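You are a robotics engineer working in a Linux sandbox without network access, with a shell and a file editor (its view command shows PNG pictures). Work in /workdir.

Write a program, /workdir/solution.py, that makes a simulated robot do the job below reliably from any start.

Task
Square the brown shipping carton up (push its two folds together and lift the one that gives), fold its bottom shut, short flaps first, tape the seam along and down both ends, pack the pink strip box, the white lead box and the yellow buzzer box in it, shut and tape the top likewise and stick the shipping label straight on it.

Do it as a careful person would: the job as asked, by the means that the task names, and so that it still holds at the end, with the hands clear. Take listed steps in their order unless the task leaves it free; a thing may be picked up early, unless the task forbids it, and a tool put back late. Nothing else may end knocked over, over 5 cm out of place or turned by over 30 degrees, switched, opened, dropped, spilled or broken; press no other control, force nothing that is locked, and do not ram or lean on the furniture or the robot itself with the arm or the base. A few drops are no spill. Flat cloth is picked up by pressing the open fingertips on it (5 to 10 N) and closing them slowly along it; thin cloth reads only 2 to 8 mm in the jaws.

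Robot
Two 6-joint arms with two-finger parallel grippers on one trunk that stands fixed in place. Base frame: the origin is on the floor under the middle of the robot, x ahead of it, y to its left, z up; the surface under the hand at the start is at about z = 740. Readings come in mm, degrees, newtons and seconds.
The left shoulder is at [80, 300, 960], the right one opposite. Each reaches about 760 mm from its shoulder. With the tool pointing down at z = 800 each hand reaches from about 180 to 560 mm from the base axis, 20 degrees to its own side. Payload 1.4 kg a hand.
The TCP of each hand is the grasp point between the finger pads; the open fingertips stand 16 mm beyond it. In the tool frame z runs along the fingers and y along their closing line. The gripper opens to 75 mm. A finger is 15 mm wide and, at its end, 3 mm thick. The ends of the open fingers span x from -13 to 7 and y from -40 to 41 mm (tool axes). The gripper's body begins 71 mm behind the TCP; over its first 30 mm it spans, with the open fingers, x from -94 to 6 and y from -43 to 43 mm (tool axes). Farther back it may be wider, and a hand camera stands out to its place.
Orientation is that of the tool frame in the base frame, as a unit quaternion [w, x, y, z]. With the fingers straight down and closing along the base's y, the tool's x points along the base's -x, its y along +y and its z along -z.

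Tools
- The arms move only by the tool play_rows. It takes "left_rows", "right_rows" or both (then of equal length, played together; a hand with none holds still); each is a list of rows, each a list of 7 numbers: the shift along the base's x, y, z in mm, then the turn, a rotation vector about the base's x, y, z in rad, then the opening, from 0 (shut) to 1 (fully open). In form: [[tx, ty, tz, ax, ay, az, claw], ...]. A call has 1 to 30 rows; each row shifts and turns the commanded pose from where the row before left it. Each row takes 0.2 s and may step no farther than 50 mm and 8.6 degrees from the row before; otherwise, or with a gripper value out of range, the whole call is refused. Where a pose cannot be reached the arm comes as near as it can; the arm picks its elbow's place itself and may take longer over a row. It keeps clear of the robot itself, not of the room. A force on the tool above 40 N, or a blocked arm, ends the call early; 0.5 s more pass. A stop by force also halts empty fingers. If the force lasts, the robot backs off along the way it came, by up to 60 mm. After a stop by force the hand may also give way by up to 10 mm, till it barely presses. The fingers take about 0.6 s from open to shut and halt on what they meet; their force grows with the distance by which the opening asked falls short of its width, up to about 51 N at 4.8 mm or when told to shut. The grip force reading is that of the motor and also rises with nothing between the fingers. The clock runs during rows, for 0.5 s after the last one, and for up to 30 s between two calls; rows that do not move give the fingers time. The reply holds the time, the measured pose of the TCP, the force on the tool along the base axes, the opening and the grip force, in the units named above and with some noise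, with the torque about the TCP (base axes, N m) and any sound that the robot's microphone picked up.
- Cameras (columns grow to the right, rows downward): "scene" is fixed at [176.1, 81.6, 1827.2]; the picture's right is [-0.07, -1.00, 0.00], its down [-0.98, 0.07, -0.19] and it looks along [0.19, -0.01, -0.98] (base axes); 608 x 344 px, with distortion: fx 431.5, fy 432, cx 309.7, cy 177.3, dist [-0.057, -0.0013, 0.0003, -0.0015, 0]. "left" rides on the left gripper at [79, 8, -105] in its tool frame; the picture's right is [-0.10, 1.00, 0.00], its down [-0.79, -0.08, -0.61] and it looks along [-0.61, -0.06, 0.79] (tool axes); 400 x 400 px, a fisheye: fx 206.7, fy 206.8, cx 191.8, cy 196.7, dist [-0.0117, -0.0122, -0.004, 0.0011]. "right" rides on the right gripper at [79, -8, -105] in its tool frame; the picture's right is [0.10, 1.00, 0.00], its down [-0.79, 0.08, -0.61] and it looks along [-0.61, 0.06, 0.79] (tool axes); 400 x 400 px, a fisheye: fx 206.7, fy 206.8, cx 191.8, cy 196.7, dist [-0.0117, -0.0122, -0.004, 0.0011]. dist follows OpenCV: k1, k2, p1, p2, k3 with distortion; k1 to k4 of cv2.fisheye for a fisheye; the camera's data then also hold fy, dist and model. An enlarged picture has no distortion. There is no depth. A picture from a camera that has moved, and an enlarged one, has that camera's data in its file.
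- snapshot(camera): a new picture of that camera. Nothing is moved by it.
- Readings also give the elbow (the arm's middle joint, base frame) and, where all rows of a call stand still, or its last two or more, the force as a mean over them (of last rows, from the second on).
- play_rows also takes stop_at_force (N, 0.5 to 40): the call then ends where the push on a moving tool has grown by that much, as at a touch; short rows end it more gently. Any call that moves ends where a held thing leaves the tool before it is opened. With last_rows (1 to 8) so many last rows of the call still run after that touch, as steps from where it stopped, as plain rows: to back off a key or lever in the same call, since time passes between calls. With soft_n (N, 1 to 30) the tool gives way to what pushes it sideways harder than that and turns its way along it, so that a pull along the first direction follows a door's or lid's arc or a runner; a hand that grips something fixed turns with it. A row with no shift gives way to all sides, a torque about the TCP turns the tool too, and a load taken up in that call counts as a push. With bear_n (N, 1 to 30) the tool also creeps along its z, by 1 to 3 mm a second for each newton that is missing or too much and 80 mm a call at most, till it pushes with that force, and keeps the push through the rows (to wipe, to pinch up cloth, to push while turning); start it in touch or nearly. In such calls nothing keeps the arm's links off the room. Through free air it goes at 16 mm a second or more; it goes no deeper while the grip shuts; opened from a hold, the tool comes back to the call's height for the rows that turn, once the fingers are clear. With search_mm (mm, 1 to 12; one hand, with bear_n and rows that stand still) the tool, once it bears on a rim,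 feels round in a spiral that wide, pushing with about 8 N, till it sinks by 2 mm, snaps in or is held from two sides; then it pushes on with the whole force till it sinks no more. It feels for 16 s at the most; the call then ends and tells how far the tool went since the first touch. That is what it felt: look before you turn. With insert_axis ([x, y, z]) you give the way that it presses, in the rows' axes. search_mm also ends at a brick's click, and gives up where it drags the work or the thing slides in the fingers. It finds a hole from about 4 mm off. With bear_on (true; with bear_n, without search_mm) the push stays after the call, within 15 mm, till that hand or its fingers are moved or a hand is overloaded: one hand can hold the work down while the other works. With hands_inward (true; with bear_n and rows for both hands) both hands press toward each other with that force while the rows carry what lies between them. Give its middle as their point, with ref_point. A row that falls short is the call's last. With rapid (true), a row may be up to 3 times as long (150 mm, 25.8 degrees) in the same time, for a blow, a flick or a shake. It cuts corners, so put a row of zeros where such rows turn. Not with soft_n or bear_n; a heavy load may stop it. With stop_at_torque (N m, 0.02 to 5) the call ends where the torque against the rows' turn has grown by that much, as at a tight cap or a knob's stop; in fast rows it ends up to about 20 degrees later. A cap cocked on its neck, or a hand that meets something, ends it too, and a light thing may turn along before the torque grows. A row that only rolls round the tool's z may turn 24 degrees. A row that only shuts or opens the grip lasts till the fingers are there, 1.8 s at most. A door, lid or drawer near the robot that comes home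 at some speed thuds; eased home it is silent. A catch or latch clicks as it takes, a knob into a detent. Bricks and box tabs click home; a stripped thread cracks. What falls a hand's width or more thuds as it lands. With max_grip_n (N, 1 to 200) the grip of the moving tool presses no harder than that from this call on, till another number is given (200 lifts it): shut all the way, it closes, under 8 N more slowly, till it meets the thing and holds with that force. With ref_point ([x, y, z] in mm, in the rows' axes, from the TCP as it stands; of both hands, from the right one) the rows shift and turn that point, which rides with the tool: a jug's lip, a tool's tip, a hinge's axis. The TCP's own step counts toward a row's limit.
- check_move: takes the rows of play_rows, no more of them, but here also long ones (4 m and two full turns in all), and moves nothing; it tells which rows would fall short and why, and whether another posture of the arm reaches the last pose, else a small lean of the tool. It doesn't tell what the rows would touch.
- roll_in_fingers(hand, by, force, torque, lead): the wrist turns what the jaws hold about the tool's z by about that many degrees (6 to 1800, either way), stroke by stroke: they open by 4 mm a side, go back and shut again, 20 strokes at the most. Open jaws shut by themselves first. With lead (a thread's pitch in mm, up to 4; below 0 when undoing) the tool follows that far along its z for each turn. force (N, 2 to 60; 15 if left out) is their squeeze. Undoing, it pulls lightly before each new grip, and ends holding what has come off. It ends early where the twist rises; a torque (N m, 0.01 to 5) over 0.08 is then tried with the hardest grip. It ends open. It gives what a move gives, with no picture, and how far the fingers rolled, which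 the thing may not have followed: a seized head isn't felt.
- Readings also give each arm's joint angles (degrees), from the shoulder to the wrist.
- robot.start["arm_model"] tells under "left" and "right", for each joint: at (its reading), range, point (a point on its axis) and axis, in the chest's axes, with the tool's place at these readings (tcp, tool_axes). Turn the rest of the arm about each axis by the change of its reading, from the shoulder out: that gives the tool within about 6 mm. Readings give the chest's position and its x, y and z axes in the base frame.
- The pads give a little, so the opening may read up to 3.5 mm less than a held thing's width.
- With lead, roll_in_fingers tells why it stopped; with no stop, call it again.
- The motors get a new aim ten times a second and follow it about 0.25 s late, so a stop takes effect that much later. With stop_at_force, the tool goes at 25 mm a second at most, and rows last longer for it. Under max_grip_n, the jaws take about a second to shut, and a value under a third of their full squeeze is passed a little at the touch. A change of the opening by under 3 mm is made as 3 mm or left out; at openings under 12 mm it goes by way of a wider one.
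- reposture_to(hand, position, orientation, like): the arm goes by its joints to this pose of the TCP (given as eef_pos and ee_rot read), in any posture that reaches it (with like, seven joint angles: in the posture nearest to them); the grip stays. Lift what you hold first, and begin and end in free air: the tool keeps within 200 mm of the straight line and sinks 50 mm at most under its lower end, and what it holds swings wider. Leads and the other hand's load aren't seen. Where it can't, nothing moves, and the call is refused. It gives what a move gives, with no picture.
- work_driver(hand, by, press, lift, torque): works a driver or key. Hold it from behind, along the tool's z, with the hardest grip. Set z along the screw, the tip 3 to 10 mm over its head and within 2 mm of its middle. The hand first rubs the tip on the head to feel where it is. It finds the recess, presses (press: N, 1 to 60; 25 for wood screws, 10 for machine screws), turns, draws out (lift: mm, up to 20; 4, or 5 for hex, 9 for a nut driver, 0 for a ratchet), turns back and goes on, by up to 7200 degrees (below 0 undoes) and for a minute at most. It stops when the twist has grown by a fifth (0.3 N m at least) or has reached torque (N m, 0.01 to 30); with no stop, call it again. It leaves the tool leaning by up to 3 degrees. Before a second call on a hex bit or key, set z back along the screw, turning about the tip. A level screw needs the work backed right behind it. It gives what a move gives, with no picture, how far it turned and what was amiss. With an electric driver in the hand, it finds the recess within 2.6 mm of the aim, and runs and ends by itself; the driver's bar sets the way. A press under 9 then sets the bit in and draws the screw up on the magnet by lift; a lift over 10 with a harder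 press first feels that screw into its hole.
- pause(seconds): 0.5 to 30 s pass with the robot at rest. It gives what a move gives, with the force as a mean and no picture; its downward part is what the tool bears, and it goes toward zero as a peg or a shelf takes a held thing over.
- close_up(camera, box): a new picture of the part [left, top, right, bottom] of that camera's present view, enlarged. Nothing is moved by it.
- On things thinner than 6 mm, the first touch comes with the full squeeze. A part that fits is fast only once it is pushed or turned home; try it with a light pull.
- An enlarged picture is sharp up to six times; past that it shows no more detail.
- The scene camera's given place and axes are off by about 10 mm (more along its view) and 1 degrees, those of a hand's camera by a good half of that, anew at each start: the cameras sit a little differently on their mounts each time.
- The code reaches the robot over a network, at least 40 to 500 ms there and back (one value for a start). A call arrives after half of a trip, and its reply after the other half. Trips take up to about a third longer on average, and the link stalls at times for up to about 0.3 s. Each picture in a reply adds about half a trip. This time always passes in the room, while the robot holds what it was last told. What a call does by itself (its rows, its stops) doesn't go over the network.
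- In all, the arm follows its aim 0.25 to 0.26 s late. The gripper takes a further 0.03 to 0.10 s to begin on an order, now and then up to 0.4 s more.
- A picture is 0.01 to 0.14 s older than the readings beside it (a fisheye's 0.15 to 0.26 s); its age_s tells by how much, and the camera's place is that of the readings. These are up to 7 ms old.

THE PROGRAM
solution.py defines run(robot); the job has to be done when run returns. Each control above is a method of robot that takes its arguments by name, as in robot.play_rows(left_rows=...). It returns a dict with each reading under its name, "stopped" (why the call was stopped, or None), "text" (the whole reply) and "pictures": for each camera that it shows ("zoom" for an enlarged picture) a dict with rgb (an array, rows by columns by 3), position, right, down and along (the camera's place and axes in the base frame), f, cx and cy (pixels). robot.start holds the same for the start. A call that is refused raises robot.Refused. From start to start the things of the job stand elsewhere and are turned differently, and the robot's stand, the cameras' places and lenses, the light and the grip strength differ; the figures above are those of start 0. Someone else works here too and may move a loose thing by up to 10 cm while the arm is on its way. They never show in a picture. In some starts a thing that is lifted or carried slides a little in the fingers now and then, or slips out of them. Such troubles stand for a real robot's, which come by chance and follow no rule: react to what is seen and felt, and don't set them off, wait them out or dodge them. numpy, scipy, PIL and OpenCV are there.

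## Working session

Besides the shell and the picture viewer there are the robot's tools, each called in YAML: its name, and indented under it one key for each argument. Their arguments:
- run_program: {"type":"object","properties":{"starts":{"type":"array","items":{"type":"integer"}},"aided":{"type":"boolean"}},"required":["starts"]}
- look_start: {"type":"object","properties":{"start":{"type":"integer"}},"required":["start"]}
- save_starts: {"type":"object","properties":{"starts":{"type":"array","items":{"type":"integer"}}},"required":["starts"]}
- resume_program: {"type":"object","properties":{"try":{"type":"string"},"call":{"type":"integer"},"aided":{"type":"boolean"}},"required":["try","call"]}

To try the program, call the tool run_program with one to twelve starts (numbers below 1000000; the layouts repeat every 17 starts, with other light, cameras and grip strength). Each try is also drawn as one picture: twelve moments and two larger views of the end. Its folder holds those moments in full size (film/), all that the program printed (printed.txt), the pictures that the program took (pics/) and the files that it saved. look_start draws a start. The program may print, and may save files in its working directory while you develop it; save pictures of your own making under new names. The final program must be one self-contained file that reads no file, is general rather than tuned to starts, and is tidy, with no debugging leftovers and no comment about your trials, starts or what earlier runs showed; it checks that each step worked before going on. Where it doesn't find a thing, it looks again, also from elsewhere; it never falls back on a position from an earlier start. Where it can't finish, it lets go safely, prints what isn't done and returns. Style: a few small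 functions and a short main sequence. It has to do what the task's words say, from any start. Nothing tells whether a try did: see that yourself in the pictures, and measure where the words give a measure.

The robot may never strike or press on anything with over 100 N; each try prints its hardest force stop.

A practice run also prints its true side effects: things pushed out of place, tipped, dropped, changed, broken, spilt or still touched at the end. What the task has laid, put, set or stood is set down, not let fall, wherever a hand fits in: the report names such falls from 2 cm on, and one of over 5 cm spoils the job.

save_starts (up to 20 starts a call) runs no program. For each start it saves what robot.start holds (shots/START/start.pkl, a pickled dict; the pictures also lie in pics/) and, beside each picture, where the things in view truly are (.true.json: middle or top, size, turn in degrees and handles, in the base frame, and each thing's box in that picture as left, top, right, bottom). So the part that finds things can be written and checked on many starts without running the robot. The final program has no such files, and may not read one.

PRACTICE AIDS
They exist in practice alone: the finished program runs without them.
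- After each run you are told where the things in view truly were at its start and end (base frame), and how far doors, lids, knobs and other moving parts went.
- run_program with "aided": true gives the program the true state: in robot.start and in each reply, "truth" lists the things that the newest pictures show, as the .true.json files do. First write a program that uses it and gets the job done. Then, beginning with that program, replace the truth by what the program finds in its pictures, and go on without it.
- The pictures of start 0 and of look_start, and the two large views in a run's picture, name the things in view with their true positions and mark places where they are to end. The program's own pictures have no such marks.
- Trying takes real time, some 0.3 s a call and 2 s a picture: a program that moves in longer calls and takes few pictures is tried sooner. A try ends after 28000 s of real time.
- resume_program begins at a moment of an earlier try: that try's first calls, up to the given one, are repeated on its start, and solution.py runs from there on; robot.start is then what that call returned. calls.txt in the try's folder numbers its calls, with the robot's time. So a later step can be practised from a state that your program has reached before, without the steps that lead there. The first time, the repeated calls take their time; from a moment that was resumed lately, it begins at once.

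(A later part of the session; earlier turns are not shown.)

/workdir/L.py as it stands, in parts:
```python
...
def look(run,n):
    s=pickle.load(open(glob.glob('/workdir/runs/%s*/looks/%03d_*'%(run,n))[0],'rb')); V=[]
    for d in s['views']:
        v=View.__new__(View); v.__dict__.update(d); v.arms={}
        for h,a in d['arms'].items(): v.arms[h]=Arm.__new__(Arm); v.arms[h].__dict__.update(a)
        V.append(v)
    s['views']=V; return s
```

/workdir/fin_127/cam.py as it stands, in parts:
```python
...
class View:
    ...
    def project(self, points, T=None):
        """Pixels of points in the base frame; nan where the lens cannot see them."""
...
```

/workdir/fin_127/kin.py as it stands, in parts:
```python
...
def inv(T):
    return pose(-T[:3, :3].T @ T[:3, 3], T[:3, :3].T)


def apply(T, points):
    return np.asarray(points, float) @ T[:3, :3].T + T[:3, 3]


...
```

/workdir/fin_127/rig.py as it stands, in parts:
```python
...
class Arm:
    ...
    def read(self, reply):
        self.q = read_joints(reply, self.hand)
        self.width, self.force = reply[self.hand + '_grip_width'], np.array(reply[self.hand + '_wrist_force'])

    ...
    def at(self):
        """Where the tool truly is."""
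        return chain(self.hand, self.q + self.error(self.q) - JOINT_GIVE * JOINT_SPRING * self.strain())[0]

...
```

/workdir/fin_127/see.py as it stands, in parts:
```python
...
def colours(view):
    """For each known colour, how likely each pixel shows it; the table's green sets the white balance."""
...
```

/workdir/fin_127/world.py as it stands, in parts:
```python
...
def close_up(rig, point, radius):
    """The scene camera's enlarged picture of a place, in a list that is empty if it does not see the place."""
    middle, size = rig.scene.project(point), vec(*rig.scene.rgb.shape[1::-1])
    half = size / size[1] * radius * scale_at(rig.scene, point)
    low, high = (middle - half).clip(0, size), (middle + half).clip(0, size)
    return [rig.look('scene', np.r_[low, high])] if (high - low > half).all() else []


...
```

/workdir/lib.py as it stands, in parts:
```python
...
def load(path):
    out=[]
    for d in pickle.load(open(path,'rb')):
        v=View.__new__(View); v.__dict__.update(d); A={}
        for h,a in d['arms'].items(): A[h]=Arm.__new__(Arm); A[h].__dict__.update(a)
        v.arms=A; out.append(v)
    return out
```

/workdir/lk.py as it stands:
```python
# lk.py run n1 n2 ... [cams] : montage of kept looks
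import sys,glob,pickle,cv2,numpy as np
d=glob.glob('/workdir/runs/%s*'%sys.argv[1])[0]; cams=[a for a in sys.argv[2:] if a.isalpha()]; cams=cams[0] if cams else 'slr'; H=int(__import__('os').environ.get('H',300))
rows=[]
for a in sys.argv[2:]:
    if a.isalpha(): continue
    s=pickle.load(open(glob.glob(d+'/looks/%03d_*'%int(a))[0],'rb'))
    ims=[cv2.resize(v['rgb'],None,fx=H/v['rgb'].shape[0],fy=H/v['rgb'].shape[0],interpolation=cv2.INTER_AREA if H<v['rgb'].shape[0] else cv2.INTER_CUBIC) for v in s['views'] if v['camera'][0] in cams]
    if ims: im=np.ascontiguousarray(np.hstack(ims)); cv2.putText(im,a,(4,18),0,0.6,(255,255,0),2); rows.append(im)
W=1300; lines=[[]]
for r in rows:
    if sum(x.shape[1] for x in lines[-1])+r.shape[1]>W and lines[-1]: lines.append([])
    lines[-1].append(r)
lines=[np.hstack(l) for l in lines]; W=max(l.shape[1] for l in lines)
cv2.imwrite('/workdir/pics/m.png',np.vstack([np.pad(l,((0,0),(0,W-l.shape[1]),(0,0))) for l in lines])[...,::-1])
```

View /workdir/pics/m1.png

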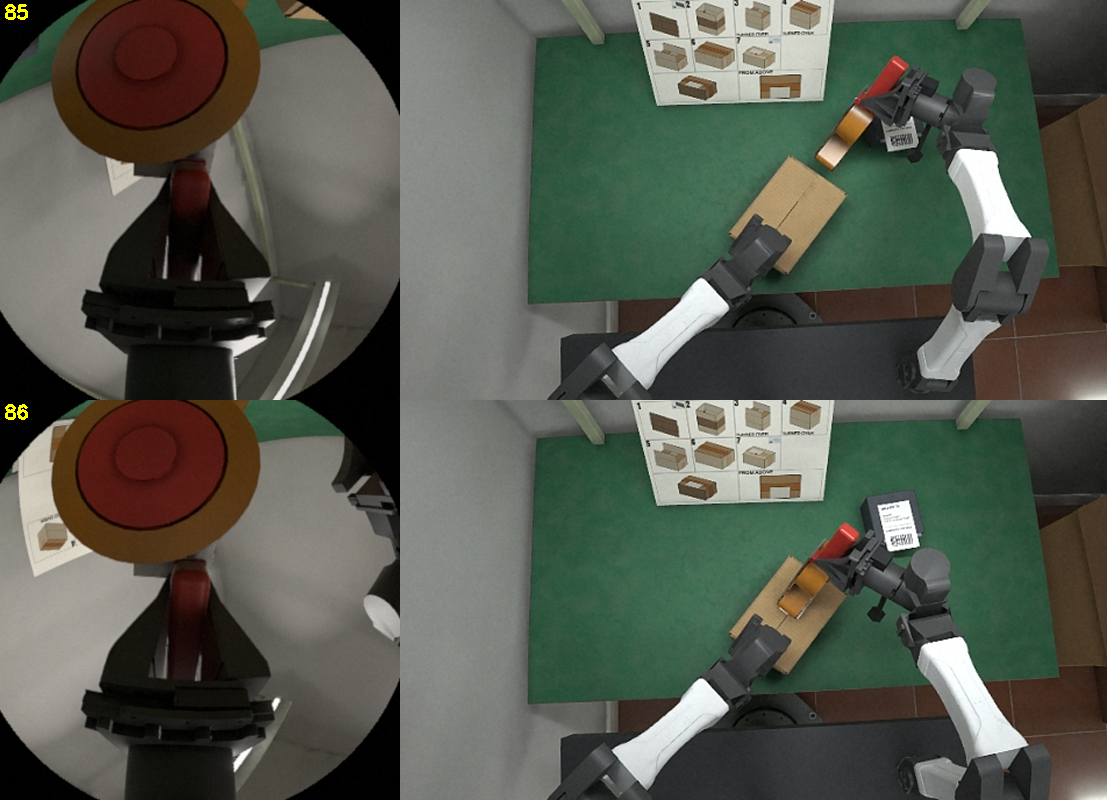

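```bash
cd /workdir && grep -E "^11(6[0-9]|7[0-9]|8[0-9]) " runs/127_start72/trace.txt | cut -c1-200; grep -E "^(5[5-9][0-9]|6[0-2][0-9]) " runs/127_start72/trace.txt | grep -A8 -B1 "run_gun" | tail -16 | cut -c1-200;  H=400 python3 lk.py 127_start72 109 110 111; grep -h "heard" runs/0[5-9]*/log.txt runs/0[5-9]*/printed.txt 2>/dev/null | sed 's/.*heard/heard/' | sort | uniq -c | sort -rn | head -20
```

```text
1160 t1347.3 0 peek<gunlog<run_gun 
1163 t1351.5 17 move<lay_tape<tape_seam | l q [ -8.9  41.   88.8  38.3 -59.2  15.8] trail [ 0.   1.4 -1.8  1.6 -2.   0.5] F [-4.3 -0.9 -0.1  4.  -3.   2. ] w 0.0 g 34 
1164 t1354.0 10 move<firm<run_gun | r q [ 21.2  -6.1 128.6 -15.3  31.2  -6. ] trail [ 0.1 -0.8  1.5  1.2 -1.1 -1.5] F [ 4.2  1.7  0.6 31.  16.   1. ] w 21.9 g 51 
1165 t1357.2 13 move<firm<run_gun | r q [ 42.  -15.7 135.3 -14.7   7.4 -14.7] trail [ 0.4 -0.7  1.6  2.  -1.2 -0.2] F [ 4.2  2.3  1.9 13.   3.   2. ] w 21.9 g 51 
1166 t1360.2 12 move<firm<run_gun | r q [ 64.  -13.8 137.3 -19.3 -18.3 -24.1] trail [ 0.7  1.   1.1  0.8 -0.6  1.6] F [ -0.8  -2.3   2.3 -23.   -5.    3. ] w 21.9 g 51 
1167 t1361.8 5 move<lay_tape<tape_seam | l q [-21.3  41.3  91.   20.1 -55.5  -3.9] trail [-0.1 -1.   0.1 -0.8  0.7 -1.1] F [ 5.2 -0.7 -1.2 -1.   4.  -8. ] w 0.0 g 34 
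1168 t1363.2 4 move<lay_tape<tape_seam | l q [-20.6  43.3  92.8  17.1 -55.6  -5.3] trail [-0.8  6.1  2.3  1.4 11.1  2.6] F [-0.5  5.6 19.3 -2.  -2.  -4. ] w 0.0 g 35 
1169 t1364.6 4 move<firm<run_gun | r q [ 71.7 -10.8 136.9 -21.5 -26.8 -26.7] trail [ 0.   1.  -0.2  0.2  0.   1.7] F [ -0.2  -3.4   0.4 -22.   -8.    0. ] w 21.9 g 51 
1170 t1366.3 6 move<firm<run_gun | r q [ 80.6  -5.7 134.2 -24.  -36.6 -31.5] trail [ 0.3 -0.1 -1.9 -5.6 -2.6 -2.8] F [-0.1 -4.6 -4.5  7.  19.   5. ] w 21.9 g 51 
1171 t1368.5 8 move<firm<run_gun | r q [ 89.3   5.  132.4 -32.7 -47.5 -40. ] trail [ 0.3  0.1 -1.9 -4.8 -2.8 -3. ] F [ 0.6 -4.3 -3.8 11.  21.   7. ] w 21.9 g 51 
1172 t1370.7 8 move<firm<run_gun | r q [ 92.6  17.  133.9 -46.5 -52.5 -46.8] trail [ 0.2  0.2  0.4 -5.3 -2.2 -3.4] F [ 0.5  0.5 -0.9 13.  27.   2. ] w 21.9 g 50 
1173 t1371.6 2 move<firm<run_gun | r q [ 92.   18.  134.9 -50.  -52.2 -47.3] trail [-0.3  0.1  0.4 -4.6 -0.2 -3.2] F [-0.4 -0.8 -0.9 13.  21.  -4. ] w 21.9 g 51 
1174 t1372.6 2 move<firm<run_gun | r q [ 90.9  17.6 136.4 -50.3 -52.4 -49.1] trail [-1.8 -2.   1.2 -1.4 -4.4 -6.4] F [-4.9  6.1 -6.1 46.  64.  -2. ] w 21.9 g 51 
1175 t1374.0 4 move<firm<run_gun | r q [ 90.1  20.4 138.5 -56.2 -50.2 -49.2] trail [-2.   0.3  1.3 -1.1 -4.4 -5.9] F [ -5.3   3.   -0.6  43.   67.  -10. ] w 21.9 g 51 
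1176 t1375.3 4 move<firm<run_gun | r q [ 89.9  23.4 139.5 -60.2 -49.5 -48.8] trail [-1.9  0.8  1.1 -1.3 -5.  -5.7] F [-5.4  2.1 -0.3 34.  63.  -3. ] w 21.9 g 51 
1177 t1376.3 0 peek<gunlog<run_gun 
1180 t1379.5 12 move<firm<run_gun | r q [ 74.2   0.2 145.5 -43.1 -29.9 -24.6] trail [-1.6 -2.   0.4 -1.7 -1.4 -2.5] F [-1.4  5.1 -4.  29.  28.  -2. ] w 21.9 g 51 
1181 t1380.8 4 move<firm<run_gun | r q [ 77.    2.8 144.9 -43.  -31.3 -20.6] trail [ 0.2 -0.1 -2.  -5.2 -1.3 -0.5] F [ 0.3 -4.9 -3.   7.  14.   4. ] w 21.9 g 51 
1182 t1382.8 7 move<lay_tape<tape_seam | l q [-10.6  43.5  84.5  36.8 -56.4  12.2] trail [-0.   1.  -2.2  2.9 -4.4  0.8] F [-4.5 -1.9 -2.4 12.  -6.  30. ] w 0.0 g 35 
1183 t1385.6 11 move<travel<go_to_posture | l q [ 13.9 -18.6 105.   67.   -2.    3. ] trail [-0.4  0.4  0.4  1.5  1.8 -1.5] F [ -0.6  -0.3   1.2  -1.  -11.   -7. ] w 75.0 g 0 
1184 t1387.7 8 move<lift<tape_seam | r q [ 77.1 -12.7 120.1  -4.5 -31.2 -19.8] trail [ 0.1 -2.  -1.8 -2.6 -1.4 -1.3] F [ 1.2  0.2 -5.5 19.  15.   5. ] w 21.9 g 51 
1185 t1394.7 30 move<travel<tape_seam | r q [-32.6  53.1  53.4  59.6  11.3 102.7] trail [ 0.1  0.5 -2.1  0.1  4.7  1.7] F [ -2.7   2.6  -3.8 -36.   15.   -2. ] w 21.9 g 51 
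1186 t1395.6 2 move<travel<tape_seam | r q [-37.   58.6  53.7  61.8  13.8 108.7] trail [ 0.2 -0.2 -1.6 -0.   5.3  1.8] F [ -3.    1.9  -5.1 -29.   13.   -1. ] w 21.9 g 52 
1187 t1396.6 2 move<travel<put | r q [-37.   60.7  57.7  55.6  14.4 109.8] trail [ 0.2  0.4 -1.5 -2.   4.7  0.7] F [ -0.7   0.1  -3.  -22.   20.    3. ] w 21.9 g 51 
1188 t1397.5 2 move<put<tape_seam | r q [-37.   61.4  59.   52.5  14.4 109.8] trail [ 0.2  1.  -1.9 -1.1  4.7  0.7] F [  0.   -1.   -3.1 -23.   28.    2. ] w 21.9 g 51 
1189 t1398.4 1 settle<put<tape_seam | r q [-36.4  63.7  59.   52.2  14.4 110. ] trail [ 0.2  0.7 -3.6  0.4  3.2  0.5] F [ -7.9   5.9  -2.3 -21.   11.    5. ] w 21.9 g 52 
590 t706.0 8 move<firm<run_gun | r q [ 90.9   9.2 121.9 -25.1 -57.8 -44.3] trail [ 0.3  0.  -0.2 -2.9 -2.6 -3.3] F [-0.4 -0.2 -1.6 18.  25.   7. ] w 21.9 g 51 
591 t707.0 2 move<firm<run_gun | r q [ 90.6   9.3 123.3 -27.  -57.9 -44.8] trail [-0.4  0.  -0.  -3.1 -0.4 -3. ] F [-0.3  0.1 -2.4 18.  20.  -7. ] w 21.9 g 51 
592 t708.0 2 move<firm<run_gun | r q [ 89.5   8.6 125.3 -28.3 -58.  -46.1] trail [-1.8 -2.2  0.4  1.6 -4.8 -6.8] F [ -4.3   8.2  -4.9  64.   63.  -15. ] w 21.9 g 51 
593 t709.4 4 move<firm<run_gun | r q [ 89.4  10.  127.7 -32.6 -57.5 -46.2] trail [-1.9  0.2  0.5  1.4 -4.2 -6.4] F [ -3.6   3.4  -0.7  54.   65.  -15. ] w 21.9 g 51 
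594 t710.7 4 move<firm<run_gun | r q [ 89.3  12.2 129.1 -35.7 -56.9 -46.2] trail [-1.8  0.3  1.   0.5 -4.2 -6. ] F [ -4.6   3.9  -1.   52.   51.  -17. ] w 21.9 g 51 
595 t711.8 0 peek<gunlog<run_gun 
598 t714.9 12 move<firm<run_gun | r q [ 74.9  -9.5 132.7 -19.7 -38.  -22.8] trail [-1.  -1.6  0.2  0.4 -1.5 -1.8] F [-1.8  5.1 -1.6 26.  21.  -5. ] w 21.9 g 51 
599 t716.3 4 move<firm<run_gun | r q [ 77.8  -6.  132.6 -20.  -39.1 -17.7] trail [ 0.  -0.6 -1.  -4.5 -1.7 -0.5] F [-0.1 -2.7 -4.   8.  15.   6. ] w 21.9 g 51 
600 t718.2 7 move<lay_tape<tape_seam | l q [-15.1  51.2  51.3  67.9 -60.3  18.2] trail [-0.   0.9 -0.6  0.9 -1.3  0.8] F [-8.2  0.3 -1.3  3.  -1.   3. ] w 0.0 g 37 
601 t721.3 12 move<travel<go_to_posture | l q [ 13.7 -17.8 104.5  66.7  -1.3   2.6] trail [-0.2 -0.4  0.9  0.4  1.1 -1.1] F [ 1.8  0.5  1.7  4.  -6.  -4. ] w 74.7 g 0 
602 t723.5 8 move<lift<tape_seam | r q [ 77.6  -9.8 100.8  13.  -39.2 -17.1] trail [ 0.2  0.2 -2.4 -0.9 -1.6 -1.1] F [ 0.4 -3.4 -6.7 23.  16.   9. ] w 21.9 g 51 
603 t730.5 30 move<travel<tape_seam | r q [-35.3  55.4  54.1  61.3  12.4 102.2] trail [-0.  -0.5 -0.3 -0.2  5.5  1.3] F [ -1.1   1.3  -2.  -39.   20.    3. ] w 21.9 g 51 
604 t731.2 1 move<travel<tape_seam | r q [-37.3  57.4  54.5  62.1  14.4 105. ] trail [-0.2 -0.2 -0.1 -0.1  5.2  1.5] F [ -0.3  -0.5  -2.4 -32.   15.    0. ] w 21.9 g 51 
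605 t732.4 2 move<travel<put | r q [-37.5  60.3  58.9  55.3  14.7 105.9] trail [ 0.  -0.3 -0.6 -1.4  4.9  0.6] F [ -0.4   0.2  -1.8 -29.   30.    4. ] w 21.9 g 51 
606 t733.4 2 move<put<tape_seam | r q [-37.5  61.3  59.6  53.2  14.7 105.8] trail [ 0.   0.1 -0.4 -1.5  4.9  0.7] F [ -0.3   0.3  -2.2 -28.   27.    2. ] w 21.9 g 51 
607 t734.1 1 settle<put<tape_seam | r q [-37.3  62.6  59.3  53.3  14.7 105.8] trail [ 0.3 -0.2 -1.6 -0.5  3.3  0.7] F [ -7.2   4.1  -2.5 -21.   12.    3. ] w 21.9 g 51 
     25 heard: rip']
      8 heard: rip, rip']
      3 heard: snap']
      1 heard: rip, snap, rip']
      1 heard: rip, snap']
```

View /workdir/pics/m.png

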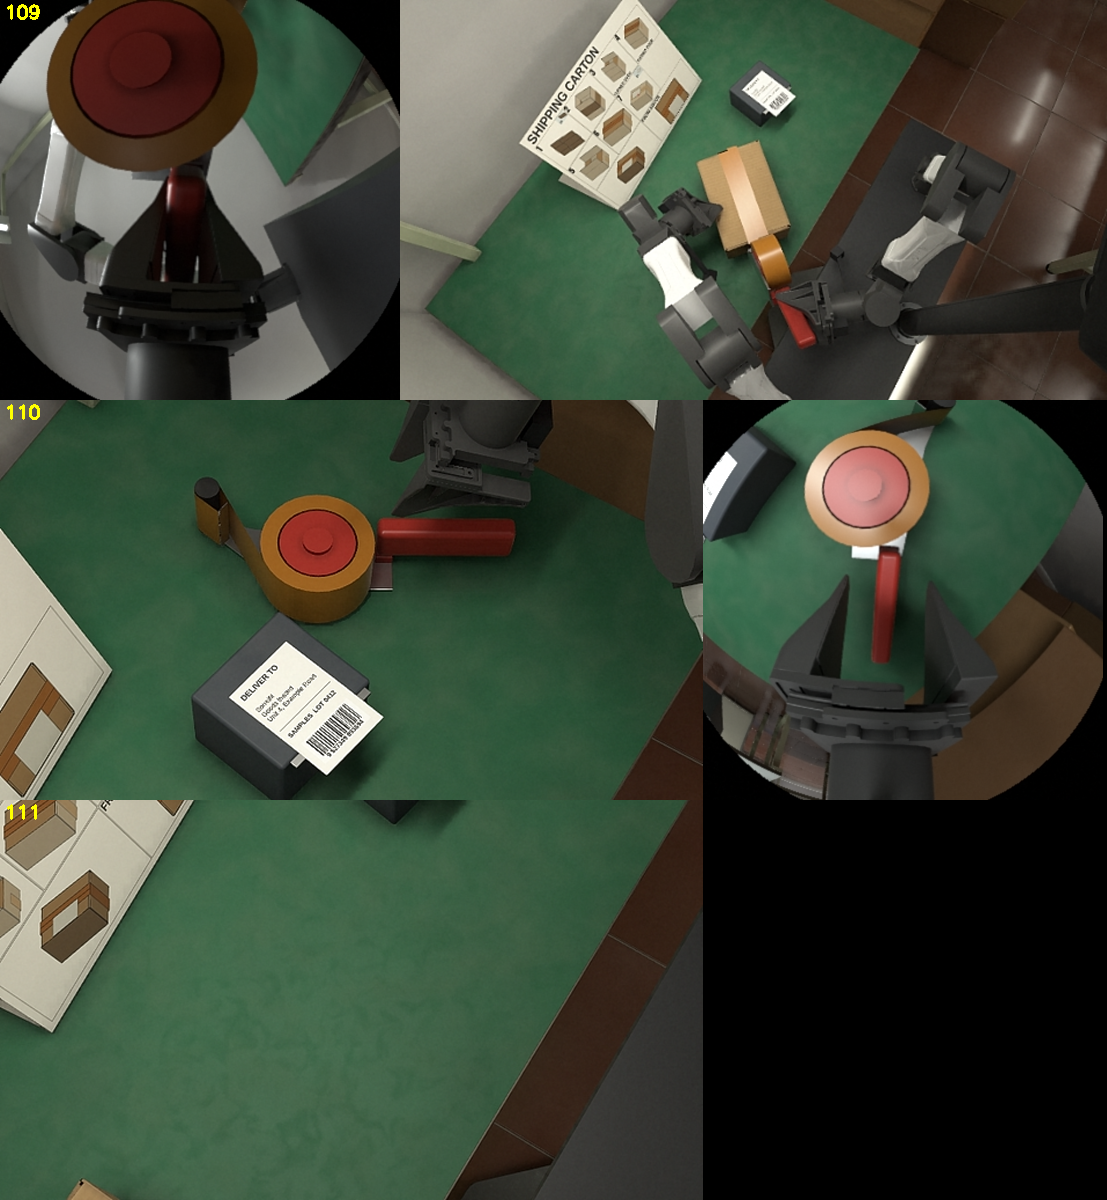

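```bash
cd /workdir && for s in 72 80 69 70 ; do echo "## $s"; grep -E "lay_tape<tape_seam \| l|move<hold_shut" runs/127_start$s/trace.txt | sed -E 's/move<//; s/<tape_seam//; s/q \[[^]]*\]//; s/  */ /g' | cut -c1-130 | tail -12; done; python3 - <<'E'
import pickle,glob
for f in ['108','109']:
    d=pickle.load(open(glob.glob('/workdir/runs/127_start72/looks/%s_*'%f)[0],'rb'))
    T={t['name']:t for v in d['views'] for t in v['truth']}
    print(f,{k[21:]:(t.get('now'),t['centre']) for k,t in T.items() if 'top flap' in k})
E
```

```text
## 72
1021 t1171.6 7 hold_shut | l trail [-0.2 3.6 1.3 1.4 -0.3 -0.6] F [-1.8 3. 11.2 7. 0. -6. ] w 74.5 g 0 
1022 t1172.8 3 hold_shut | l trail [-0.1 6.1 3.4 5.3 -1.2 -0.5] F [ -1.7 4.4 23.8 -32. 12. -14. ] w 39.7 g 0 
1048 t1205.1 17 lay_tape | l trail [-0.1 1.4 -2.2 2.5 -2.1 1.2] F [-5.2 -0.1 -0.5 5. 0. 6. ] w 0.0 g 38 
1052 t1215.3 5 lay_tape | l trail [-0.1 -1.4 -0.6 -0.9 0.9 -1.3] F [ 5.9 -1.4 -1.3 -2. 0. -10. ] w 0.0 g 39 
1053 t1216.7 4 lay_tape | l trail [-0.7 6.3 1.6 1.1 11.2 2.8] F [-2.6 4.9 19.1 -1. -2. -1. ] w 0.0 g 39 
1067 t1236.7 7 lay_tape | l trail [ 0. 2.1 -2.2 2.2 -1.3 1.5] F [-6.3 -0.2 -0.2 6. -3. 6. ] w 0.0 g 38 
1134 t1316.2 7 hold_shut | l trail [ 0.2 3.4 0.9 0.4 -0.3 -0.7] F [ -1.9 2.3 11.3 5. -2. -10. ] w 74.7 g 0 
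1135 t1317.3 3 hold_shut | l trail [ 0.3 6.4 3.3 4. -1.2 -0.7] F [ -5.5 3.4 26.2 26. -40. 6. ] w 39.5 g 1 
1163 t1351.5 17 lay_tape | l trail [ 0. 1.4 -1.8 1.6 -2. 0.5] F [-4.3 -0.9 -0.1 4. -3. 2. ] w 0.0 g 34 
1167 t1361.8 5 lay_tape | l trail [-0.1 -1. 0.1 -0.8 0.7 -1.1] F [ 5.2 -0.7 -1.2 -1. 4. -8. ] w 0.0 g 34 
1168 t1363.2 4 lay_tape | l trail [-0.8 6.1 2.3 1.4 11.1 2.6] F [-0.5 5.6 19.3 -2. -2. -4. ] w 0.0 g 35 
1182 t1382.8 7 lay_tape | l trail [-0. 1. -2.2 2.9 -4.4 0.8] F [-4.5 -1.9 -2.4 12. -6. 30. ] w 0.0 g 35 
## 80
518 t655.0 7 hold_shut | l trail [ 0.5 3. 2.3 1.5 -0.7 0.5] F [-1.4 0.1 11.5 4. 2. 7. ] w 74.5 g 0 
519 t656.3 3 hold_shut | l trail [ 0.5 5.5 4.9 6.2 -0.6 0.4] F [-2.9 2.7 22.5 -8. 10. 3. ] w 39.9 g 0 
545 t691.8 17 lay_tape | l trail [ 0.3 0.9 -1. 1.6 -2.1 0.9] F [-6.1 -0.9 -2. 5. -2. 5. ] w 0.0 g 41 
549 t702.8 5 lay_tape | l trail [-0.1 -1.9 0.5 -1.4 1.2 -1.3] F [ 6.8 -1.1 0.5 -4. 4. -4. ] w 0.0 g 41 
550 t704.4 4 lay_tape | l trail [-0.3 5.6 3.2 1. 10.2 2.4] F [ 0.2 1.8 17.4 -5. 4. 1. ] w 0.0 g 40 
564 t726.2 8 lay_tape | l trail [ 0.3 1.2 -1.3 2.2 -1.4 1.6] F [-7.3 0.4 -1.4 1. -6. 9. ] w 0.0 g 41 
918 t1179.6 7 hold_shut | l trail [-0.3 3. 2.2 1.4 -0.7 -0.8] F [-0.7 2. 10.2 7. 0. -8. ] w 74.9 g 0 
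919 t1180.9 3 hold_shut | l trail [ 0. 5.9 4.7 5.4 -1.4 -0.6] F [ -1.3 3.8 23.7 -18. 16. -20. ] w 39.2 g 0 
947 t1215.5 17 lay_tape | l trail [ 39.8 27.9 -34.2 27.9 -64.9 25.4] F [-1.2 0.5 2.5 0. -2. 1. ] w 0.0 g 0 stopped in row 2 (left 
1213 t1458.6 13 lay_tape | l trail [-0.2 -1.8 1.1 -3.7 1.1 -3.2] F [ 4.9 -1.7 -1. -5. 0. -6. ] w 0.0 g 0 
1214 t1460.0 4 lay_tape | l trail [-0.7 5.3 3.8 -1. 10.4 1.4] F [-0.5 4.9 18.3 1. 4. -1. ] w 0.0 g 0 
1228 t1482.8 7 lay_tape | l trail [ 0.4 -0.4 -0.9 0.8 -4.7 -0.1] F [-5.4 -2.3 -3. 11. -9. 34. ] w 0.3 g 1 
## 69
945 t1459.4 7 hold_shut | l trail [-0.2 2.8 1.9 0.7 -0.3 -0.6] F [-1.4 1.4 9.6 7. 2. -8. ] w 74.7 g 0 
946 t1460.9 3 hold_shut | l trail [-0.2 5.9 4.2 4.3 -1.5 -0.6] F [ -1.5 2.8 23.8 -23. 8. -15. ] w 39.6 g 0 
974 t1504.8 17 lay_tape | l trail [ 0.2 1.2 -1.6 1.8 -2.3 1.2] F [-5.1 -1.9 0.3 5. -7. 6. ] w 0.0 g 45 
978 t1516.3 5 lay_tape | l trail [-0.1 -0.4 0.5 -1. 1.1 -1. ] F [ 2.8 -0.6 -0.4 -1. 2. -2. ] w 0.0 g 46 
979 t1518.0 4 lay_tape | l trail [-0.6 5.8 2.8 2.3 10.1 2.8] F [-1.6 4.8 18.4 -1. -5. 1. ] w 0.0 g 45 
993 t1542.5 7 lay_tape | l trail [ 0.3 1.3 -1.1 1.9 -1.5 1.6] F [-4.2 -0.5 0.7 -1. -3. 3. ] w 0.0 g 45 
1080 t1676.3 7 hold_shut | l trail [-0. 1.7 1.4 -2.1 0.4 -0.6] F [-0.4 0.6 8.4 24. -9. 5. ] w 75.0 g 0 
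1081 t1677.8 3 hold_shut | l trail [ 0.3 5.7 4.2 0.7 -3.3 -0.6] F [ -4.1 2.8 25.2 30. -42. 6. ] w 40.2 g 1 
1109 t1721.2 17 lay_tape | l trail [ 0.3 1.2 -1. 1.1 -2.3 0.7] F [-4.7 -1.6 1.6 6. -5. 5. ] w 0.0 g 44 
1113 t1732.8 5 lay_tape | l trail [-0.2 1.1 0.9 -1.7 1.1 -1.6] F [ 0.1 1.3 1.3 -2. 3. -6. ] w 0.0 g 44 
1114 t1734.5 4 lay_tape | l trail [-0.7 5.8 3.1 2.2 9.9 2.3] F [-1.8 4.5 18.9 -4. -1. 3. ] w 0.0 g 44 
1128 t1759.3 7 lay_tape | l trail [ 0.2 0.5 -1.3 1.8 -1.4 1.4] F [-2.6 -1.5 -1. 6. -4. 4. ] w 0.0 g 44 
## 70
447 t531.0 7 hold_shut | l trail [ 0.5 3.3 3.1 1.9 -0.5 0.6] F [-1.2 0.5 9.9 10. 14. 3. ] w 74.5 g 0 
448 t532.2 3 hold_shut | l trail [0.3 6.3 5.1 7.6 0.3 0.5] F [-2.9 1.7 21.7 -2. 20. 6. ] w 39.1 g 0 
476 t567.6 17 lay_tape | l trail [ 0.2 1.3 -1.1 0.7 -1.4 0.6] F [-7.9 0.4 -0.9 5. -4. 5. ] w 0.0 g 38 
480 t578.1 5 lay_tape | l trail [-0.1 -1.9 1. -1.7 1. -1.4] F [ 7.7 -1.8 0.5 -3. 1. -4. ] w 0.0 g 38 
481 t579.8 4 lay_tape | l trail [-0.4 5.4 4.3 2.4 10.8 2.1] F [ 2.8 1.5 17.3 -10. 19. 3. ] w 0.0 g 38 
495 t600.5 8 lay_tape | l trail [ 0.4 1.5 -1.2 2.1 -1.5 1.6] F [-8.2 0.9 -0.4 8. -2. 7. ] w 0.0 g 38 
856 t1031.0 7 hold_shut | l trail [ 0.8 3.3 2.4 2.4 -0.9 0.6] F [-1.2 1.4 11.5 9. 11. 5. ] w 74.5 g 0 
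857 t1032.2 3 hold_shut | l trail [0.7 5.7 5. 7.1 0.1 0.7] F [-2.1 1.9 24. -7. 27. -2. ] w 39.9 g 0 
883 t1065.3 17 lay_tape | l trail [ 0.4 1.2 -1.4 2.5 -2.4 1.5] F [-5.3 -0.6 -0.7 1. 0. 8. ] w 0.0 g 40 
887 t1075.7 5 lay_tape | l trail [-0.1 -2.4 1. -2.1 0.8 -1.7] F [ 6.1 -0.9 -2.1 1. 3. -7. ] w 0.0 g 40 
888 t1077.2 4 lay_tape | l trail [-0.2 5.6 4.1 1. 9.2 2. ] F [ 0.6 3.1 17.9 -6. 18. -1. ] w 0.0 g 40 
902 t1097.7 8 lay_tape | l trail [ 0.4 0.8 -0.6 1.8 -1.3 1.5] F [-5.7 -0.3 -0.1 1. 1. 6. ] w 0.0 g 40 
108 {' left top flap': (90.0, [346.0, -13.0, 839.0]), ' front top flap': (90.3, [425.0, -27.0, 843.0]), ' back top flap': (90.3, [382.0, -92.0, 843.0]), ' right top flap': (90.0, [461.0, -106.0, 839.0])}
109 {' front top flap': (90.3, [427.0, -27.0, 843.0]), ' left top flap': (90.0, [349.0, -11.0, 839.0]), ' back top flap': (90.2, [384.0, -91.0, 843.0]), ' right top flap': (90.0, [462.0, -106.0, 839.0])}
```

```bash
cd /workdir && cat > solution.py <<'E'
def run(robot):
    print(robot.start['text'][:1500])
    for t in robot.start.get('truth') or []: print(t)
    robot.snapshot(camera='left'); robot.snapshot(camera='right')
    r=robot.snapshot(camera='scene')
    for t in r.get('truth') or []: print(t)
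    robot.close_up(camera='scene',box=[170,60,400,230])
E
grep -n "side_tool" fin_126/job.py | cut -c1-200
```

```text
19:            'left': [end_tool(S, 'left', (80, 0, 3), 34), side_tool(S, (10, 100, 25)), side_tool(S, (40, 50, 25))]}
25:    guns, holder = np.vstack([gun_bulk(G) for G in end]), whole_arm('left', side_tool(S, (40, 50, 0)), 0)
61:    rig.move({'left': [shifted(left.aim, 25 * Z), shifted(left.aim, 35 * Z + 70 * S[:3, 1]), side_tool(S, (-50, 135, 25))]}, {'left': 0}, {'left': NONE})
63:    rig.move({'left': [side_tool(S, (10, 100, 25)), side_tool(S, (40, 50, 25))]})
64:    rig.move({'left': side_tool(S, (40, 50, 0))}, push={'left': -12 * Z}, speed=40)
72:    rig.move({'left': [side_tool(S, (40, 55, 30)), side_tool(S, (-30, 130, 30))]}, push={'left': NONE})
```

resume_program:
  try: "127_start72"
  call: 1182
  aided: true

```text
start 72: the program ran to its end; ended at 1383 s after 4 calls; force stops 0; side effects: ship carton front top is still touched; tape gun is still touched; picture: runs/128_start72/film.png
truly, at the start (base frame, mm): brown shipping carton middle [352.0, -39.0, 742.0], turned -93.0 degrees; pink strip box middle [332.0, 260.0, 758.0], turned -99.0 degrees; brown shipping carton inside top [307.0, -36.0, 818.0], turned -93.0 degrees; white lead box middle [472.0, 308.0, 759.0], turned -8.0 degrees; yellow buzzer box middle [512.0, 147.0, 757.0], turned 146.0 degrees; shipping label middle [500.0, -328.0, 815.0], turned -99.0 degrees; brown shipping carton back wall middle [343.0, -189.0, 751.0], turned to 178.0 degrees (shut 90.0, open 0.0); brown shipping carton front bottom flap middle [263.0, -34.0, 742.0], turned to 0.0 degrees (shut 90.0, open 0.0); brown shipping carton left wall middle [354.0, -4.0,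 748.0], turned to 2.0 degrees (shut 90.0, open 0.0); brown shipping carton back bottom flap middle [254.0, -184.0, 751.0], turned to 0.0 degrees (shut 90.0, open 0.0); brown shipping carton left bottom flap middle [269.0, 1.0, 748.0], turned to 0.0 degrees (shut 90.0, open 0.0); brown shipping carton front top flap middle [440.0, -44.0, 742.0], turned to 0.0 degrees (shut 90.0, open 0.0); brown shipping carton back top flap middle [432.0, -194.0, 751.0], turned to 0.0 degrees (shut 90.0, open 0.0); brown shipping carton left top flap middle [438.0, -9.0, 748.0], turned to 0.0 degrees (shut 90.0, open 0.0); label feeder middle [525.0, -332.0, 777.0], turned -99.0 degrees
truly, at the end (base frame, mm): brown shipping carton middle [486.0, 88.0, 807.0], turned -38.0 degrees; white lead box middle [420.0, 88.0, 777.0], turned 141.0 degrees; shipping label middle [500.0, -328.0, 815.0], turned -99.0 degrees; brown shipping carton front top flap middle [460.0, 54.0, 854.0], turned to 90.3 degrees (shut 90.0, open 0.0); red tape gun middle [265.0, 57.0, 927.0], turned -31.0 degrees; brown shipping carton left top flap middle [382.0, 68.0, 846.0], turned to 90.0 degrees (shut 90.0, open 0.0); brown shipping carton back top flap middle [418.0, -11.0, 846.0], turned to 90.2 degrees (shut 90.0, open 0.0); brown shipping carton front bottom flap middle [466.0, 62.0, 753.0], turned to 90.0 degrees (shut 90.0, open 0.0); brown shipping carton right top flap middle [497.0, -24.0, 846.0], turned to 90.0 degrees (shut 90.0, open 0.0); brown shipping carton left wall middle [354.0, 94.0, 800.0], turned to 87.4 degrees (shut 90.0, open 0.0); brown shipping carton back wall middle [398.0, -37.0, 792.0], turned to 92.6 degrees (shut 90.0, open 0.0); brown shipping carton right wall middle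 [530.0, -43.0, 800.0], turned to 87.4 degrees (shut 90.0, open 0.0); leaflet middle [772.0, -82.0, 873.0], turned -84.0 degrees; label feeder middle [525.0, -332.0, 777.0], turned -99.0 degrees
truly, parts that move: brown shipping carton back wall turns from 90 (shut) to 0 (open) degrees: 178 at the start, 59.5 to 178 on the way, 92.6 at the end; brown shipping carton front bottom flap turns from 90 (shut) to 0 (open) degrees: 0 at the start, -3.1 to 90.3 on the way, 90 at the end; brown shipping carton left wall turns from 90 (shut) to 0 (open) degrees: 2 at the start, 2 to 120.5 on the way, 87.4 at the end; brown shipping carton back bottom flap turns from 90 (shut) to 0 (open) degrees: 0 at the start, -7.3 to 90.3 on the way, 90 at the end; brown shipping carton left bottom flap turns from 90 (shut) to 0 (open) degrees: 0 at the start, 0 to 109.4 on the way, 89.7 at the end; brown shipping carton front top flap turns from 90 (shut) to 0 (open) degrees: 0 at the start, -7.5 to 90.3 on the way, 90.3 at the end; brown shipping carton back top flap turns from 90 (shut) to 0 (open) degrees: 0 at the start, -1 to 90.3 on the way, 90.2 at the end; brown shipping carton left top flap turns from 90 (shut) to 0 (open) degrees: 0 at the start, -0.8 to 126.8 on the way, 90 at the end
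'name': 'white lead box', 'centre': [420.0, 88.0, 777.0], 'size': [105.0, 55.0, 38.0], 'yaw': 141.0, 'tilt': 6, 'foot_top_z': [755.0, 799.0]}
{'name': 'shipping label', 'centre': [500.0, -328.0, 815.0], 'size': [76.0, 114.0, 0.0], 'yaw': -99.0, 'tilt': 0, 'foot_top_z': [814.0, 816.0]}
{'name': 'brown shipping carton front top flap', 'centre': [460.0, 54.0, 854.0], 'handles': [[442.0, 31.0, 851.0]], 'moves': 'turns', 'axis': [0.79, -0.61, 0.0], 'pivot': [483.0, 84.0, 858.0], 'now': 90.3, 'shut_open': [90.0, 0.0]}
{'name': 'red tape gun', 'centre': [265.0, 57.0, 927.0], 'size': [307.0, 125.0, 58.0], 'yaw': -31.0, 'tilt': 93, 'foot_top_z': [761.0, 1094.0], 'handles': [[219.0, 88.0, 1005.0]]}
{'name': 'brown shipping carton left top flap', 'centre': [382.0, 68.0, 846.0], 'handles': [[406.0, 51.0, 847.0]], 'moves': 'turns', 'axis': [0.57, 0.81, 0.1], 'pivot': [351.0, 91.0, 846.0], 'now': 90.0, 'shut_open': [90.0, 0.0]}
{'name': 'brown shipping carton back top flap', 'centre': [418.0, -11.0, 846.0], 'handles': [[436.0, 13.0, 849.0]], 'moves': 'turns', 'axis': [-0.79, 0.61, 0.0], 'pivot': [395.0, -41.0, 842.0], 'now': 90.2, 'shut_open': [90.0, 0.0]}
{'name': 'brown shipping carton front bottom flap', 'centre': [466.0, 62.0, 753.0], 'handles': [[420.0, 61.0, 750.0]], 'moves': 'turns', 'axis': [-0.79, 0.61, 0.0], 'pivot': [490.0, 92.0, 757.0], 'now': 90.0, 'shut_open': [90.0, 0.0]}
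{'name': 'brown shipping carton right top flap', 'centre': [497.0, -24.0, 846.0], 'handles': [[472.0, -7.0, 846.0]], 'moves': 'turns', 'axis': [-0.57, -0.81, -0.1], 'pivot': [528.0, -46.0, 846.0], 'now': 90.0, 'shut_open': [90.0, 0.0]}
{'name': 'brown shipping carton left wall', 'centre': [354.0, 94.0, 800.0], 'moves': 'turns', 'axis': [0.06, 0.08, -0.99], 'pivot': [312.0, 32.0, 792.0], 'now': 87.4, 'shut_open': [90.0, 0.0]}
{'name': 'brown shipping carton back wall', 'centre': [398.0, -37.0, 792.0], 'moves': 'turns', 'axis': [0.06, 0.08, -0.99], 'pivot': [486.0, -102.0, 792.0], 'now': 92.6, 'shut_open': [90.0, 0.0]}
{'name': 'brown shipping carton right wall', 'centre': [530.0, -43.0, 800.0], 'moves': 'turns', 'axis': [0.06, 0.08, -0.99], 'pivot': [572.0, 19.0, 807.0], 'now': 87.4, 'shut_open': [90.0, 0.0]}
{'name': 'leaflet', 'centre': [772.0, -82.0, 873.0], 'size': [420.0, 193.0, 265.0], 'yaw': -84.0, 'tilt': 0, 'foot_top_z': [740.0, 1005.0]}
{'name': 'label feeder', 'centre': [525.0, -332.0, 777.0], 'size': [120.0, 118.0, 75.0], 'yaw': -99.0, 'tilt': 0, 'foot_top_z': [740.0, 815.0]}
```

```bash
cd /workdir; ls runs/128_start72/pics; python3 - <<'E'
import cv2,glob,numpy as np
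F=sorted(glob.glob('/workdir/runs/128_start72/pics/*.png'))
I=[cv2.imread(f) for f in F if 'scene' not in f][-3:]
cv2.imwrite('/workdir/pics/m.png',np.hstack([cv2.resize(i,None,fx=500/i.shape[0],fy=500/i.shape[0]) for i in I]))
E
```

```text
1245_left.json
1245_left.png
1246_right.json
1246_right.png
1247_scene.json
1247_scene.png
1248_zoom.json
1248_zoom.png
```

View /workdir/pics/m.png

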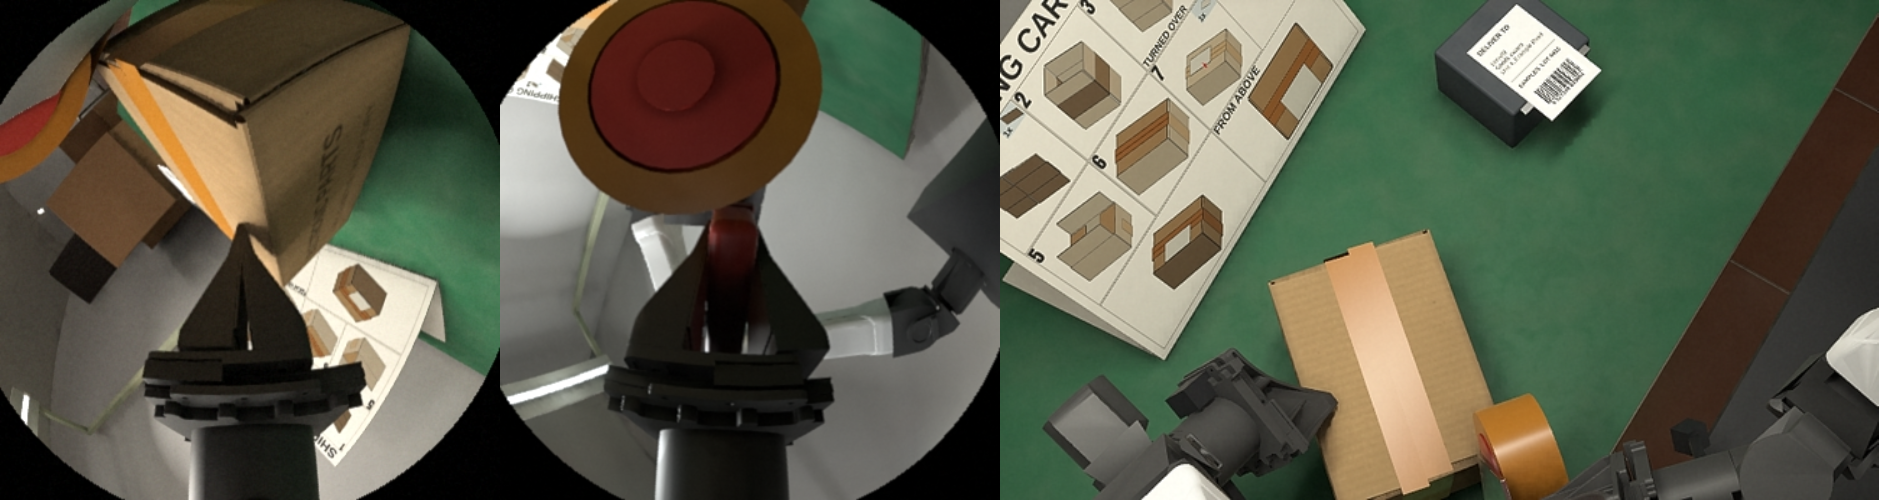

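```bash
cd /workdir && cat > /tmp/g2.py <<'E'
import os,sys,glob
os.environ['MODS']='kin cam plan rig mask cal see things carton hands track world handle fold job'; exec(open('/workdir/L.py').read())
np.set_printoptions(precision=1,suppress=True,linewidth=200)
def disc(r,z): return np.array([(36+r*np.cos(a),10.5+r*np.sin(a),z) for a in np.arange(48)*np.pi/24])
ims=[]
for run,ns in (('127_start72',(35,51,94,107)),('127_start80',(85,)),('127_start69',(70,87)),('126_start63',(0,))):
    for n in ns:
        if not n: n=int(os.path.basename(sorted(glob.glob('runs/'+run+'/looks/*gun_held*'))[0])[:3])
        s=look(run,n); v=s['views'][0]; arm=v.arms['right']; G=arm.at()@inv(arm.hold); arm.held=[]
        im=v.rgb.copy(); c=colours(v)
        for r in (35,49):
            for p in v.project(apply(G,disc(r,24))):
                if np.isfinite(p).all(): cv2.circle(im,tuple(p.astype(int)),1,(0,255,255),-1)
        ims.append(np.vstack([im[:220],(255*np.dstack([c['red'],c['tape'],c['pink']])).astype(np.uint8)[:220]]))
cv2.imwrite('pics/m.png',np.vstack([np.hstack(ims[:4]),np.hstack(ims[4:])])[...,::-1])
E
python3 /tmp/g2.py
```

```text
(no output)
```

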